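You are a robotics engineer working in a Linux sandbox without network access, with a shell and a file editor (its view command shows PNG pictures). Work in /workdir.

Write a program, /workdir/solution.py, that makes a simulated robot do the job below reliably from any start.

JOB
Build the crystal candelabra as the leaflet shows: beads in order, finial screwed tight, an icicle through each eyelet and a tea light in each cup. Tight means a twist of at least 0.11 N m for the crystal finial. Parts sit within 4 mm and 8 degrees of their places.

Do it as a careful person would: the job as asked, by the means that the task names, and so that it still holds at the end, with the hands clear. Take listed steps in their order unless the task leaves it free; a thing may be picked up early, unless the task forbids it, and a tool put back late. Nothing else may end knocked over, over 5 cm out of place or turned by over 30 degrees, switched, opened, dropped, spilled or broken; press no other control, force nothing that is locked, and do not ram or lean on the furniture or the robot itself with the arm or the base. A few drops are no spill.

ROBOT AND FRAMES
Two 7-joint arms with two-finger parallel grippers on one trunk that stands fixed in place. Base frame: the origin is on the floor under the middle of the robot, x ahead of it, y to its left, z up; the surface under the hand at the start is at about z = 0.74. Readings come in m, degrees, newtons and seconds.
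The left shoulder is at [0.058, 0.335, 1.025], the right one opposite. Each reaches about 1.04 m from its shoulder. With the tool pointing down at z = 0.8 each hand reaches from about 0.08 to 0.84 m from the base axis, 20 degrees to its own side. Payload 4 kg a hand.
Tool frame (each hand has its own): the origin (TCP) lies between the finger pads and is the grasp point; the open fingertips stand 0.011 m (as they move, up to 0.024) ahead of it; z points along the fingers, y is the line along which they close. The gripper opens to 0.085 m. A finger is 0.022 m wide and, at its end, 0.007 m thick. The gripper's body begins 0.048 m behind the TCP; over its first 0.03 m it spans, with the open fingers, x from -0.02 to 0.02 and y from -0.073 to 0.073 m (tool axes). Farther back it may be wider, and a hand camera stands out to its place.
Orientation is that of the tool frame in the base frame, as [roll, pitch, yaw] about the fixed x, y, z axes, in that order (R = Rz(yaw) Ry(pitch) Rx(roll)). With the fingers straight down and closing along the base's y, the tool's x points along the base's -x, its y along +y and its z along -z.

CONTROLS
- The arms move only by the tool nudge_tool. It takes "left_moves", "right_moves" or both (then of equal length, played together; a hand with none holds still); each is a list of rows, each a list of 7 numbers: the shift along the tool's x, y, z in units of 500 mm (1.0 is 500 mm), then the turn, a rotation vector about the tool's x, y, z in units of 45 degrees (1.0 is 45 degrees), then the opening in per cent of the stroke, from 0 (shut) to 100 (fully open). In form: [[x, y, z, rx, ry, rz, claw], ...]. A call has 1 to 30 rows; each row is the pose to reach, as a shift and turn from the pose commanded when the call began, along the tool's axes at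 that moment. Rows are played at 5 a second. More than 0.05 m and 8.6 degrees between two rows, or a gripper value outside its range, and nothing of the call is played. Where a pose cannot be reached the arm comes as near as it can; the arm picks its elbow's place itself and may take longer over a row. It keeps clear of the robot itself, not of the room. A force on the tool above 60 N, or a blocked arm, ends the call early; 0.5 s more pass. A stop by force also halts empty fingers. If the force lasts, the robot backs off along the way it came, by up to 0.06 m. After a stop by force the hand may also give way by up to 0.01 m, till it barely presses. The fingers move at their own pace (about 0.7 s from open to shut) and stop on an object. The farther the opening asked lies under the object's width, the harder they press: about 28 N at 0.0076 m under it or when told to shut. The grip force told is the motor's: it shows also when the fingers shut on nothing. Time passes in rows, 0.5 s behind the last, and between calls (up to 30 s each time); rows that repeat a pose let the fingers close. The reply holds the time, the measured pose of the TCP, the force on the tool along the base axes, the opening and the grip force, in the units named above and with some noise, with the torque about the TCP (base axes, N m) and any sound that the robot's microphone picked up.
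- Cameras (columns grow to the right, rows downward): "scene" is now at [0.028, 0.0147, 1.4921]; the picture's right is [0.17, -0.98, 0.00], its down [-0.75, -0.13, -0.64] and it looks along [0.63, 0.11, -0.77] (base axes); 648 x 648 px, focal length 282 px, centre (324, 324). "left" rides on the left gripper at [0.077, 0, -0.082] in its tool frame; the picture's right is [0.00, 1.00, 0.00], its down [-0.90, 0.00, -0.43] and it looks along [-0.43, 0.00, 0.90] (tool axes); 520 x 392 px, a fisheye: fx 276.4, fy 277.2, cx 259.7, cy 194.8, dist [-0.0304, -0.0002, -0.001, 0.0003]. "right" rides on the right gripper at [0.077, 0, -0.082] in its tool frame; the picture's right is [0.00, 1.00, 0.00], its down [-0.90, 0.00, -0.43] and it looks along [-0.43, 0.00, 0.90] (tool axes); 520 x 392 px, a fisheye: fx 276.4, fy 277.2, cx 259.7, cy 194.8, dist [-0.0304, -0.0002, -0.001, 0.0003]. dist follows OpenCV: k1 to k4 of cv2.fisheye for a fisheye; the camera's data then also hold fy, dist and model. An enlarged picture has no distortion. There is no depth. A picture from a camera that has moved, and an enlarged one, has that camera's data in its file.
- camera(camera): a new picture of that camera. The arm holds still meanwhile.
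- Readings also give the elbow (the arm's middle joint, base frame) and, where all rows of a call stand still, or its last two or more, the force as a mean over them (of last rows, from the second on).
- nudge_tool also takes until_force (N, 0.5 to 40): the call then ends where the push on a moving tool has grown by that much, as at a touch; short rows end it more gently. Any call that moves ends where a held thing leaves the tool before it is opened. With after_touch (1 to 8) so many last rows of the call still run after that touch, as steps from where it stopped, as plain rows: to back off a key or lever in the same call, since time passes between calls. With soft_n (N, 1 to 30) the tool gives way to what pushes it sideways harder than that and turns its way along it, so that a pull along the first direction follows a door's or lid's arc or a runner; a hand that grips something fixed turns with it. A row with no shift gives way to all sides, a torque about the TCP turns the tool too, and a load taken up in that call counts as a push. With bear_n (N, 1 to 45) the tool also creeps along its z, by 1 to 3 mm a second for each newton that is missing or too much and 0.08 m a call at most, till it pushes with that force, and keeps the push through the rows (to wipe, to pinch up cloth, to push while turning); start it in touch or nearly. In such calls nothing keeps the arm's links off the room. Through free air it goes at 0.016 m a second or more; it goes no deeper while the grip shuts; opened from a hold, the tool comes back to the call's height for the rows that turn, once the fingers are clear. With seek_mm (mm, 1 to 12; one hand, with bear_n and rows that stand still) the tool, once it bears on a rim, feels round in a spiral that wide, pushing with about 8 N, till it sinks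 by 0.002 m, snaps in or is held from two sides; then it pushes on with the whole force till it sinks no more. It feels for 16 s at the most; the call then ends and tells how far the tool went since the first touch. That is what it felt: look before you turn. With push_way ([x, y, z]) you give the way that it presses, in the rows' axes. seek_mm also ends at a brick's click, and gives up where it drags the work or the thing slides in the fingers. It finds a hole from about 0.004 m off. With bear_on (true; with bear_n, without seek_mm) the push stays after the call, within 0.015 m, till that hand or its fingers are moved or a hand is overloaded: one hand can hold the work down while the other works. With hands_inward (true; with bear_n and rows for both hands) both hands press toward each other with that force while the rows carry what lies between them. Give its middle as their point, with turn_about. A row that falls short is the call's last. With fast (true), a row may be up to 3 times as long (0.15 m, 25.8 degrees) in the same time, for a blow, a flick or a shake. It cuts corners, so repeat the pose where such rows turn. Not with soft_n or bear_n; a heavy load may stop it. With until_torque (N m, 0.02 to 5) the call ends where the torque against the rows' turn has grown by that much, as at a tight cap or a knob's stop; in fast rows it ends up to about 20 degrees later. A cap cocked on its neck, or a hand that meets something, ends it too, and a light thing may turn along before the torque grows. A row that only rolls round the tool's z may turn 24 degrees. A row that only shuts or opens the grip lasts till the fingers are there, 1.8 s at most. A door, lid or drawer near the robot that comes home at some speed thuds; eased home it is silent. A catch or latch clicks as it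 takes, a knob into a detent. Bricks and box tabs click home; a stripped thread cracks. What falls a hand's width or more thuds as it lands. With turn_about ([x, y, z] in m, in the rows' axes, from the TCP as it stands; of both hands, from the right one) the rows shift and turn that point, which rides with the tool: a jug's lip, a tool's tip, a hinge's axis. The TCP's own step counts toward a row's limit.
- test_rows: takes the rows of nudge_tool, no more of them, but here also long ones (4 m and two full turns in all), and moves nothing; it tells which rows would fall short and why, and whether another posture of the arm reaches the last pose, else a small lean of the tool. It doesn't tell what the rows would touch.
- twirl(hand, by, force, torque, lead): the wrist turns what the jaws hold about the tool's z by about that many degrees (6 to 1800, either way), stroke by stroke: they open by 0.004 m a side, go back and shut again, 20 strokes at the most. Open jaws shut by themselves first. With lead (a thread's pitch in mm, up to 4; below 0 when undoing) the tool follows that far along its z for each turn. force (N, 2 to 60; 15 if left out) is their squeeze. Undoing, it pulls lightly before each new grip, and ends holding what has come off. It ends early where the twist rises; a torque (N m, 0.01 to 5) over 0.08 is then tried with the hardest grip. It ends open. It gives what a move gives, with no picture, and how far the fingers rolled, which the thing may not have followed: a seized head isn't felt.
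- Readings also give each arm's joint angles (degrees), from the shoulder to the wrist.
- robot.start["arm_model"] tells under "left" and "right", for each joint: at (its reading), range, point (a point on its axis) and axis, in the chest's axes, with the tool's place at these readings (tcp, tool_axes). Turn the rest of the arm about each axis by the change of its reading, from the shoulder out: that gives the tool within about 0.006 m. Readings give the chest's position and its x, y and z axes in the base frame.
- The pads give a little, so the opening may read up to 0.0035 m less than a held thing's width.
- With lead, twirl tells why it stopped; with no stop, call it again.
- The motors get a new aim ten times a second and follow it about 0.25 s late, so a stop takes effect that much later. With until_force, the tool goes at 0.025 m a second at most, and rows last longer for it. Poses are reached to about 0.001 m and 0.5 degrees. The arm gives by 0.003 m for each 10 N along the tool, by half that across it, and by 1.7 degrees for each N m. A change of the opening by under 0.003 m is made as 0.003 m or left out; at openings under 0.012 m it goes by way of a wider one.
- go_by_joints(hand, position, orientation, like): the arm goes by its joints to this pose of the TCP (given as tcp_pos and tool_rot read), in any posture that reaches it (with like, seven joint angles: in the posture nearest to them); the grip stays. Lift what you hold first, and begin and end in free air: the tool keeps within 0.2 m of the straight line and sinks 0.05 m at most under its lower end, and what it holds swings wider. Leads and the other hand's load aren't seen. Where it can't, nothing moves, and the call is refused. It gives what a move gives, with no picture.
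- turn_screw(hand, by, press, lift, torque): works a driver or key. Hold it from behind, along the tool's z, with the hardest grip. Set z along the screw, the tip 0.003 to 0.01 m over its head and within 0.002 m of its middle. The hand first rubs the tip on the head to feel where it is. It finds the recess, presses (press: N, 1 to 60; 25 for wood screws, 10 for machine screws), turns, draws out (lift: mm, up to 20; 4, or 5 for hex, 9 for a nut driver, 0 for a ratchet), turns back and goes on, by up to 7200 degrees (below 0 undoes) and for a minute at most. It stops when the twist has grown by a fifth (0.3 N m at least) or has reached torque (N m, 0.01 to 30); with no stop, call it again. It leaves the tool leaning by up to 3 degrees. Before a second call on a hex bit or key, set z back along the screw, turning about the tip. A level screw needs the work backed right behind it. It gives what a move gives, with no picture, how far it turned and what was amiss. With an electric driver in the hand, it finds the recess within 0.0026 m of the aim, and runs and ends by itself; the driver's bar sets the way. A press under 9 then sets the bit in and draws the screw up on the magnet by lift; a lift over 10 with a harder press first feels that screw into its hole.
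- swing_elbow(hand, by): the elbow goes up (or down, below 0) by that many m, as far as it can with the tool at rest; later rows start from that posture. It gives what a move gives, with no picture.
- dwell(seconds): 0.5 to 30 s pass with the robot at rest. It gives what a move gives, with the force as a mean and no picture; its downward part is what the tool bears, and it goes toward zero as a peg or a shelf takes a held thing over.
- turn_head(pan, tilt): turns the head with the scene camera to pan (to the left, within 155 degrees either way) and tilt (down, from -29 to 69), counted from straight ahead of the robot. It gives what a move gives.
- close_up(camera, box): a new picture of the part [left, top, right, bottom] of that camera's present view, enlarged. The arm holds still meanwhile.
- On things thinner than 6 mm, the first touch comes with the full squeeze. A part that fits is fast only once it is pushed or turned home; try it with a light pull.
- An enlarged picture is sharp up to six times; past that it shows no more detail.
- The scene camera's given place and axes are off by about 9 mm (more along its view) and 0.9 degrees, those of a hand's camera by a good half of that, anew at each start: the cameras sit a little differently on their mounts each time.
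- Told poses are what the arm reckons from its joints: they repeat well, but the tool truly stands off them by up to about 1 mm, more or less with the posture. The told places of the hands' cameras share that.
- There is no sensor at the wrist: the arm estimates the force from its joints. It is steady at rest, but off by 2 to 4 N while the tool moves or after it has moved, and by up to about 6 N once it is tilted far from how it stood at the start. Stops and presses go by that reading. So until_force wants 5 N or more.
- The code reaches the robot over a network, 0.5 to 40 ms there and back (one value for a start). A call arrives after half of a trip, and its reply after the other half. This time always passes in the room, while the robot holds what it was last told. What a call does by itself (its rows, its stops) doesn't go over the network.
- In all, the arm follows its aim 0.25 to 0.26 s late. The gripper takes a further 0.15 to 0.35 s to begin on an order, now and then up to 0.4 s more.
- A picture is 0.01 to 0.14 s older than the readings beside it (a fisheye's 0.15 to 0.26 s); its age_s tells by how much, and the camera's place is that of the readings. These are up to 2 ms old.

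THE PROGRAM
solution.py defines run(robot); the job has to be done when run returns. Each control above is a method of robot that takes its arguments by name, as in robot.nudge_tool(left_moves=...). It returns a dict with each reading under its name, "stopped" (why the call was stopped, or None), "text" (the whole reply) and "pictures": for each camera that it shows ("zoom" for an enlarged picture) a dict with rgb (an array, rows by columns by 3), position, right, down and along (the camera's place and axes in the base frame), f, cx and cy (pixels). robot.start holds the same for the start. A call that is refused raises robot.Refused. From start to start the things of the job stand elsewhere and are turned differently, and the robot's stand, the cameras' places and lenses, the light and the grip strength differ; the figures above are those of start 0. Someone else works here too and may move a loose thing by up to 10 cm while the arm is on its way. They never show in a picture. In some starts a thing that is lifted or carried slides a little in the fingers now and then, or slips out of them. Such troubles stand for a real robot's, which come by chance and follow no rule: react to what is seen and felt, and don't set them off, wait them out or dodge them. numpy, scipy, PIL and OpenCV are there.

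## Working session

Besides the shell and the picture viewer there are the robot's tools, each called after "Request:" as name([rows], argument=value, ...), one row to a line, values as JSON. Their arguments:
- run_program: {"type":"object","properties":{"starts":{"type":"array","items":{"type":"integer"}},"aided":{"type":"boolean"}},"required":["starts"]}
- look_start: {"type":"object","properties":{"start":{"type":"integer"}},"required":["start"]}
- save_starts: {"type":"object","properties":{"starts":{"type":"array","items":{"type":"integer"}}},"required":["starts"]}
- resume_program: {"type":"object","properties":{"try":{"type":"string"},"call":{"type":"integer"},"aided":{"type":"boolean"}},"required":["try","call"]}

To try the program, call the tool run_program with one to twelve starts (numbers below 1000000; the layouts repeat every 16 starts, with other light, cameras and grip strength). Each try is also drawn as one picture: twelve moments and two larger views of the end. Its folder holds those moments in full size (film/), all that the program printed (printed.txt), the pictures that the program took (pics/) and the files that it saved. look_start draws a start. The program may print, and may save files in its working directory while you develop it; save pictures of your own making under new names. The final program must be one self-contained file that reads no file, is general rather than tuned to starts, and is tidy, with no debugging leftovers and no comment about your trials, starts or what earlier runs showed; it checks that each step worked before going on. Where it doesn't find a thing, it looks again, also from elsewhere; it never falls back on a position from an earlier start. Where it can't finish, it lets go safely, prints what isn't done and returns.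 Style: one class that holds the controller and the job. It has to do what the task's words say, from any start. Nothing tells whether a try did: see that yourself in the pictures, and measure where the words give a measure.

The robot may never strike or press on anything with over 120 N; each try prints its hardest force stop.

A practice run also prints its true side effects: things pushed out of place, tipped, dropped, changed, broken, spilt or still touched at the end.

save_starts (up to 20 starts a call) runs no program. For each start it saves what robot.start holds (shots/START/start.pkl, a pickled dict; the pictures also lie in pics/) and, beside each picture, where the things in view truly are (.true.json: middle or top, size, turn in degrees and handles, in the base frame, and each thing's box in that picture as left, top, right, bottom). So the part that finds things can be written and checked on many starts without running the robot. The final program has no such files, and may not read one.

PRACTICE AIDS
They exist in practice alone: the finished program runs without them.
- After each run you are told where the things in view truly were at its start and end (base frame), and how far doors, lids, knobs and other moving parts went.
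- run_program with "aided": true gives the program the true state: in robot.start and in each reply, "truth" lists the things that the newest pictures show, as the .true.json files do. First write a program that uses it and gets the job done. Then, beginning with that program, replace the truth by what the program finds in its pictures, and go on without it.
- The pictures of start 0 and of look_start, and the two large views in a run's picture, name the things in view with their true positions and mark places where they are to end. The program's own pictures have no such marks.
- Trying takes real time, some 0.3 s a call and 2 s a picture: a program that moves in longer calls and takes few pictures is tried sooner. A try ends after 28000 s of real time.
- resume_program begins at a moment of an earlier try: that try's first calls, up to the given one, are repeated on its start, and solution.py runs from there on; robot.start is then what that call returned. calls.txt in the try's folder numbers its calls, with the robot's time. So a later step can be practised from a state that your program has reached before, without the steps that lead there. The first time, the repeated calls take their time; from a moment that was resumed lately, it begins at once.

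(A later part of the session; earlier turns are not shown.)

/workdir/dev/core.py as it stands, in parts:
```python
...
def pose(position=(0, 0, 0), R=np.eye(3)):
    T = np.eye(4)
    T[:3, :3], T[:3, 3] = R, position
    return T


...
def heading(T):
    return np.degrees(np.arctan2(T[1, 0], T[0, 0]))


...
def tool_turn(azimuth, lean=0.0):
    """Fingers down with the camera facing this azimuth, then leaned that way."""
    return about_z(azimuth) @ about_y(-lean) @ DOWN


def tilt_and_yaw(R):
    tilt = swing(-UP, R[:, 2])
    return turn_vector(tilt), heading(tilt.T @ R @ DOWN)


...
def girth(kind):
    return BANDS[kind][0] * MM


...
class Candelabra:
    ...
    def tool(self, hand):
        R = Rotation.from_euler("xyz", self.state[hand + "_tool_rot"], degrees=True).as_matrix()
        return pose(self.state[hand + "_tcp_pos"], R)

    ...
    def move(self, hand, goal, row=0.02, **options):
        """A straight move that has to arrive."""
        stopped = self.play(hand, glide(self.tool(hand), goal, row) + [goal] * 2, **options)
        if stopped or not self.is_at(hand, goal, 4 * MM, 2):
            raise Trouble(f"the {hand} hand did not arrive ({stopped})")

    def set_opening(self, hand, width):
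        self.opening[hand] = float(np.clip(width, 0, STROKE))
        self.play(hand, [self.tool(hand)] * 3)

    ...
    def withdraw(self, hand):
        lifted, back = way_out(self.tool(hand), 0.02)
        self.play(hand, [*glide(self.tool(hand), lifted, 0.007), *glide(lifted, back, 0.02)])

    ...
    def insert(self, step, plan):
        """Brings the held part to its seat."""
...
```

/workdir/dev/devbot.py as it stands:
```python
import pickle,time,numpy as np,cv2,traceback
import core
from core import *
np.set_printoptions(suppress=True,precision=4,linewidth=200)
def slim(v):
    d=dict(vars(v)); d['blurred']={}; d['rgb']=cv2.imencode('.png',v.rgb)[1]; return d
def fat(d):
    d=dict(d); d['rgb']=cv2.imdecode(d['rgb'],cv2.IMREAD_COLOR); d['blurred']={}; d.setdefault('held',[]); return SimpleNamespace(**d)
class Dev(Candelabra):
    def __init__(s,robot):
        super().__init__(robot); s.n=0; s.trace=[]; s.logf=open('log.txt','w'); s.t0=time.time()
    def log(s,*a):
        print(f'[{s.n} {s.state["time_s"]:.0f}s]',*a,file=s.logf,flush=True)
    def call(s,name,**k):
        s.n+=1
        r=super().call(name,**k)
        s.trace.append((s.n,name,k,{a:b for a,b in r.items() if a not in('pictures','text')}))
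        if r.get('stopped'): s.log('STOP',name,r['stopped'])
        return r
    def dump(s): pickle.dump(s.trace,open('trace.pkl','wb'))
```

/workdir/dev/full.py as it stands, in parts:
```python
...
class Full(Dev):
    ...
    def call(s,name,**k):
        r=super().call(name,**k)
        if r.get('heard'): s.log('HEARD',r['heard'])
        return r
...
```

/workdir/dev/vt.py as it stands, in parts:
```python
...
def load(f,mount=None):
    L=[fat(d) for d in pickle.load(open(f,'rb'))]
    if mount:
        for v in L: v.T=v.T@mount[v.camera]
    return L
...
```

View /workdir/runs/015_start11/s07_finial.jpg

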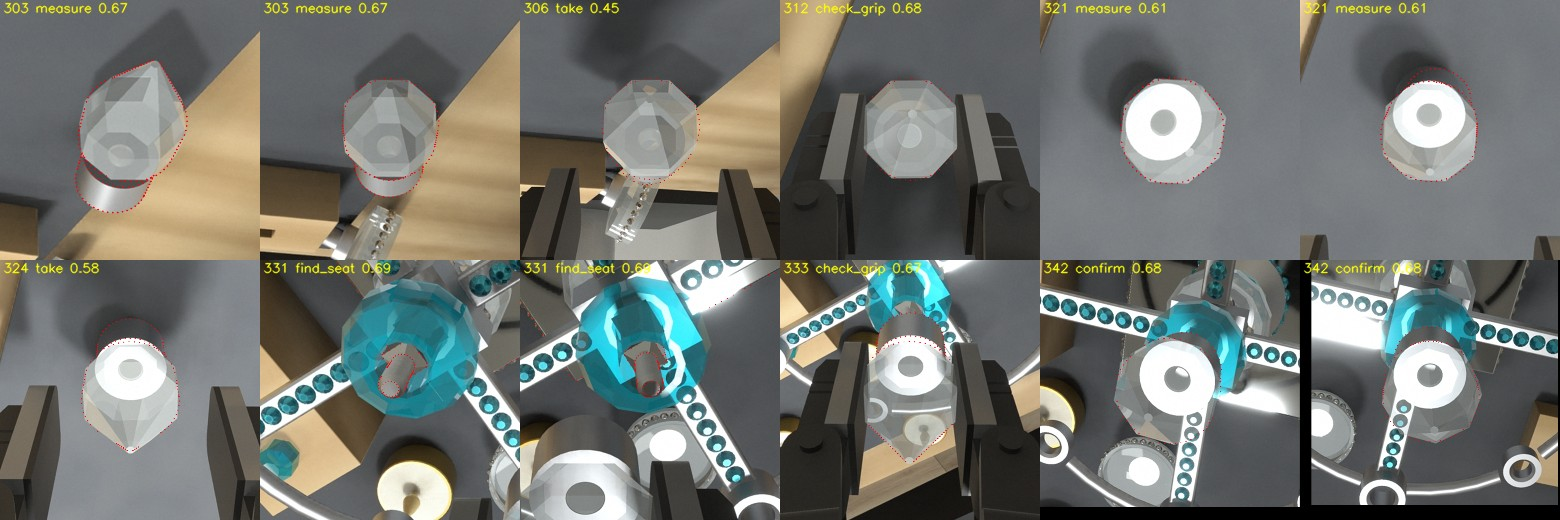

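```bash
cd /workdir; cat > dev/tr.py <<'E'
import pickle,sys,numpy as np
tr=pickle.load(open(f'runs/{sys.argv[1]}/trace.pkl','rb')); h=sys.argv[2]
for n,name,k,r in tr:
    if int(sys.argv[3])<=n<=int(sys.argv[4]) and name!='close_up':
        print(n,name,r['time_s'],*[r.get(h+x) for x in('_tcp_pos','_tool_rot','_force','_torque','_grip_width','_gripper_force','_joint angles')],{a:b for a,b in r.items() if not a.startswith(('left','right','chest','head','time')) and b})
E
python dev/tr.py 015_start11 right 332 342; python dev/tr.py 015_start0 left 459 464;  python dev/tr.py 015_start1 right 446 451; python - <<'E'
import sys; sys.path.insert(0,'dev')
from vt import *
for r,f in(('015_start11','s07'),('015_start0','s08'),('015_start1','s08')):
  for p in pickle.load(open(f'runs/{r}/{f}.pkl','rb')):
    if p['who'] in('find_seat','confirm'): print(r,p['n'],p['kind'],p['res'][:3,3],heading(p['res']))
E
```

```text
332 nudge_tool 463.9 [0.466, 0.037, 0.9768] [-179.9, 0.3, -34.8] [2.1, 0.6, -0.1] [-0.25, 0.21, 0.2] 0.026 20.4 [31.0, 37.1, -20.6, 69.1, 12.4, 75.8, -85.6] {}
334 nudge_tool 465.1 [0.4662, 0.0381, 0.9745] [-179.7, 1.0, -34.8] [0.1, -0.1, 0.8] [-0.13, -0.11, 0.29] 0.026 19.8 [30.6, 37.4, -20.9, 69.2, 11.9, 75.5, -85.2] {}
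335 nudge_tool 467.6 [0.4662, 0.0377, 0.9654] [-179.8, 0.2, -34.8] [-0.7, -0.2, 0.7] [0.07, -0.03, 0.31] 0.026 20.5 [31.1, 37.6, -20.3, 70.5, 12.5, 73.9, -85.8] {'stopped': "stopped in row 10 (right hand): the force on the tool changed by as much as was asked; the commanded pose now lies on the row's line, as far along as the tool got", 'stopped in row 10 (right hand)': "the force on the tool changed by as much as was asked; the commanded pose now lies on the row's line, as far along as the tool got"}
336 twirl 521.2 [0.4551, 0.0481, 0.9616] [-179.2, 0.9, 9.7] [-1.6, 2.5, -0.4] [-0.05, -0.04, 0.15] 0.0 34.2 [75.9, 51.5, 74.2, 72.9, -49.7, 89.7, 0.6] {'stopped': 'the grip shut on nothing', 'fingers rolled': 163.0, 'strokes': 7}
337 nudge_tool 523.1 [0.4574, 0.0462, 1.0422] [-179.3, 0.8, 9.5] [0.9, 1.0, -0.2] [-0.45, 0.2, -0.17] 0.0 34.8 [73.1, 47.2, 75.5, 61.8, -46.8, 99.9, -4.0] {}
338 go_by_joints 526.9 [0.4577, 0.0461, 1.0425] [-179.1, 0.7, 9.3] [-0.1, 0.2, -0.6] [-0.12, 0.04, -0.12] 0.0 34.2 [48.2, 33.8, 11.2, 60.5, -7.4, 86.4, -29.0] {}
339 nudge_tool 528.4 [0.4387, -0.0072, 1.0421] [-179.6, 0.8, 9.8] [1.2, 1.3, -0.9] [-0.3, 0.34, -0.07] 0.0 33.8 [46.6, 26.8, 11.3, 72.4, -5.8, 81.9, -25.8] {}
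341 nudge_tool 530.0 [0.4579, 0.0457, 1.042] [-179.2, 0.8, 9.3] [1.4, -0.2, 0.9] [-0.23, 0.15, 0.06] 0.0 34.5 [47.9, 33.9, 10.7, 60.4, -7.1, 86.5, -29.2] {}
459 nudge_tool 605.8 [0.5859, 0.0628, 0.9748] [179.8, 1.8, 90.1] [-1.2, 2.2, 0.6] [-0.07, -0.18, -0.14] 0.0272 16.2 [15.3, 43.2, -24.0, 59.1, 15.0, 79.4, -125.9] {}
460 nudge_tool 608.4 [0.5857, 0.0623, 0.9647] [179.8, 1.8, 90.1] [-0.6, 0.4, 1.9] [0.07, -0.03, 0.0] 0.0272 16.4 [14.7, 43.7, -25.3, 60.4, 16.1, 78.0, -126.7] {'stopped': "stopped in row 10 (left hand): the force on the tool changed by as much as was asked; the commanded pose now lies on the row's line, as far along as the tool got", 'stopped in row 10 (left hand)': "the force on the tool changed by as much as was asked; the commanded pose now lies on the row's line, as far along as the tool got"}
461 twirl 673.7 [0.5858, 0.063, 0.9626] [-178.8, 0.3, 140.0] [-0.2, 0.3, -0.5] [-0.03, 0.07, 0.04] 0.0409 0.1 [6.3, 50.3, -49.6, 58.6, 34.9, 84.2, 173.0] {'fingers rolled': 1030.0, 'strokes': 6}
462 twirl 733.9 [0.5861, 0.0617, 0.9612] [-178.7, 0.5, 149.7] [-1.2, 0.4, -0.6] [0.11, -0.09, 0.01] 0.0388 0.1 [7.6, 48.8, -44.9, 59.2, 31.2, 82.2, 165.1] {'fingers rolled': 710.0, 'strokes': 5}
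463 twirl 784.8 [0.5857, 0.0619, 0.9609] [178.3, -0.9, -47.0] [0.1, 0.0, 0.3] [0.2, 0.09, -0.04] 0.0391 0.1 [21.9, 42.5, -8.8, 60.0, 4.2, 77.5, 17.8] {'stopped': 'the twist at the wrist rose to the torque asked for', 'fingers rolled': 415.0, 'strokes': 5}
464 nudge_tool 786.7 [0.5861, 0.0636, 1.0405] [178.3, -0.9, -47.0] [-0.8, 0.3, 0.9] [0.13, 0.01, 0.1] 0.0391 0.1 [22.3, 41.1, -8.8, 48.1, 3.9, 90.9, 18.2] {}
446 nudge_tool 589.3 [0.6202, -0.0634, 0.9753] [179.6, 1.9, -27.3] [0.5, -0.9, 0.9] [0.12, 0.22, -0.27] 0.0275 21.3 [17.3, 50.0, -21.5, 44.7, 14.9, 88.7, -59.6] {}
447 nudge_tool 592.1 [0.6198, -0.0633, 0.9654] [179.6, 1.9, -27.3] [0.7, -1.0, 0.2] [0.09, 0.31, -0.13] 0.0275 21.0 [17.2, 50.1, -21.3, 46.4, 14.8, 86.9, -59.8] {'stopped': "stopped in row 12 (right hand): the force on the tool changed by as much as was asked; the commanded pose now lies on the row's line, as far along as the tool got", 'stopped in row 12 (right hand)': "the force on the tool changed by as much as was asked; the commanded pose now lies on the row's line, as far along as the tool got"}
448 twirl 654.3 [0.6153, -0.061, 0.9647] [178.9, -0.4, -137.9] [0.9, -0.8, 0.4] [0.18, 0.32, -0.11] 0.0405 0.1 [34.6, 48.0, 24.5, 50.2, -18.8, 85.6, -153.9] {'fingers rolled': 830.0, 'strokes': 6}
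449 twirl 715.4 [0.6137, -0.0594, 0.9631] [179.2, -0.8, -148.1] [-0.4, -2.0, 2.2] [0.39, 0.18, -0.15] 0.0383 0.1 [36.6, 48.5, 29.0, 50.5, -21.9, 86.1, -162.6] {'fingers rolled': 730.0, 'strokes': 5}
450 twirl 781.7 [0.6132, -0.0576, 0.9613] [-179.8, 0.9, -8.4] [-0.8, -1.4, 1.5] [0.31, -0.02, -0.23] 0.0392 0.0 [26.1, 47.1, 0.8, 50.3, -1.2, 83.3, -33.8] {'stopped': 'the twist at the wrist rose to the torque asked for', 'fingers rolled': 630.0, 'strokes': 6}
451 nudge_tool 783.6 [0.6136, -0.0576, 1.0412] [-179.8, 0.9, -8.5] [0.9, -0.9, -0.9] [0.25, 0.26, -0.05] 0.0392 0.1 [26.1, 47.2, 1.1, 35.5, -1.4, 98.0, -34.0] {}
015_start11 331 base [0.4656 0.0379 0.7486] -3.314085748259735
015_start11 342 finial [0.4656 0.038  0.9243] -3.100484437299218
015_start0 456 base [0.5858 0.0623 0.7481] 1.4890063072383997
015_start0 468 finial [0.5853 0.0613 0.9189] 1.2619300769865938
015_start1 443 base [ 0.6198 -0.0641  0.7491] -4.064610910283788
015_start1 455 finial [ 0.6187 -0.0638  0.9189] -3.927168267955019
```

```bash
cd /workdir; cat solution.py; cat > dev/x1.py <<'E'
from full import *
def exp(robot,hand,xy):
    c=Full(robot); S=c.state
    def show(tag,r=None):
        c.log(tag,S[hand+'_tcp_pos'],S[hand+'_tool_rot'],S[hand+'_force'],S[hand+'_torque'],S[hand+'_grip_width'],S[hand+'_gripper_force'],S[hand+'_joint angles'])
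    def roll(deg,per,still=2,**o):
        n=int(np.ceil(abs(deg)/per)); a=list(np.arange(1,n+1)*deg/n)+[deg]*still
        h0=heading(c.tool(hand))
        r=c.call('nudge_tool',**{hand+'_moves':[[0,0,0,0,0,x/45,100*c.opening[hand]/STROKE] for x in a]},**o)
        return (h0-heading(c.tool(hand))-deg+180)%360-180+deg if not r['stopped'] else (h0-heading(c.tool(hand))+20)%360-20, r['stopped']
    try:
        z=c.tool(hand)[2,3]; total=0; side=SIDE[hand]; show('start')
        c.opening[hand]=girth('finial')+.010; c.set_opening(hand,c.opening[hand]); base=None
        while total<2330:
            j=side*S[hand+'_joint angles'][6]
            roll(-135-j,23); show('back')
            c.move(hand,pose([*xy,z-total/360*MM],tool_turn(tilt_and_yaw(c.tool(hand)[:3,:3])[1]))); show('centred')
            c.set_opening(hand,girth('finial')-SQUEEZE); show('shut')
            done=0
            while done<262 and total<2330:
                if total<1950: d,st=roll(min(270-done,1960-total),23,until_torque=.08)
                else: d,st=roll(6,3,3)
                done+=d; total+=d; show(f'turn {total:.0f}')
                if total>2000:
                    base=S[hand+'_torque'][2] if base is None else base
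                    if abs(S[hand+'_torque'][2]-base)>.6: return
            c.set_opening(hand,girth('finial')+.010); show('open')
    except Exception: c.log(traceback.format_exc())
    finally:
        c.set_opening(hand,.04); show('open'); c.withdraw(hand); c.dump()
E
cat > solution.py <<'E'
import sys; sys.path.insert(0,'/workdir/dev')
from x1 import *
def run(robot): exp(robot,'right',(0.4656,0.0379))
E
```

```text
import sys
sys.path.insert(0,'/workdir/dev')
from full import *
def run(robot): go(robot)
```

Request:
resume_program(try="015_start11", call=335)

```text
start 11: the program ran to its end; ended at 710 s after 135 calls; force stops 0; side effects: none; picture: runs/016_start11/film.png
truly, at the start (base frame, m): candelabra base middle [0.465, 0.04, 0.84], turned -93.0 degrees; silver stem foot middle [0.564, 0.001, 0.761], turned 89.0 degrees; teal crystal bead middle [0.424, -0.129, 0.762], turned 170.0 degrees; rhinestone spacer middle [0.617, 0.058, 0.749], turned -17.0 degrees; clear crystal ball middle [0.552, -0.212, 0.767], turned -156.0 degrees; rhinestone spacer middle [0.468, -0.266, 0.753], turned -80.0 degrees; candelabra crown middle [0.512, 0.293, 0.757], turned -93.0 degrees; teal crystal bead middle [0.295, 0.009, 0.762], turned -18.0 degrees; crystal peg cup middle [0.316, -0.331, 0.759], turned 14.0 degrees; gold tea light middle [0.298, 0.139, 0.767], turned 1.0 degrees; teal icicle middle [0.443, 0.154, 0.787], turned -93.0 degrees; crystal peg cup middle [0.359, 0.081, 0.765], turned 167.0 degrees; gold tea light middle [0.348, 0.248, 0.767], turned -11.0 degrees; teal icicle middle [0.485, 0.152, 0.787], turned -93.0 degrees; crystal peg cup middle [0.316, -0.14, 0.762], turned -83.0 degrees; gold tea light middle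 [0.283, 0.271, 0.764], turned -169.0 degrees
truly, at the end (base frame, m): candelabra base middle [0.47, 0.038, 0.84], turned 167.0 degrees; silver stem foot middle [0.47, 0.038, 0.774], turned 151.0 degrees; teal crystal bead middle [0.47, 0.039, 0.905], turned 94.0 degrees; rhinestone spacer middle [0.47, 0.038, 0.82], turned -82.0 degrees; clear crystal ball middle [0.471, 0.038, 0.844], turned 139.0 degrees; rhinestone spacer middle [0.47, 0.039, 0.868], turned -150.0 degrees; candelabra crown middle [0.47, 0.038, 0.882], turned 164.0 degrees; teal crystal bead middle [0.47, 0.037, 0.801], turned -89.0 degrees; crystal peg cup middle [0.316, -0.331, 0.759], turned 14.0 degrees; gold tea light middle [0.298, 0.139, 0.767], turned 1.0 degrees; teal icicle middle [0.443, 0.154, 0.787], turned -93.0 degrees; crystal peg cup middle [0.359, 0.081, 0.765], turned 167.0 degrees; gold tea light middle [0.348, 0.248, 0.767], turned -11.0 degrees; teal icicle middle [0.484, 0.152, 0.787], turned -93.0 degrees; crystal peg cup middle [0.316, -0.14, 0.762], turned -83.0 degrees; gold tea light middle [0.282, 0.271, 0.764], turned -170.0 degrees
```

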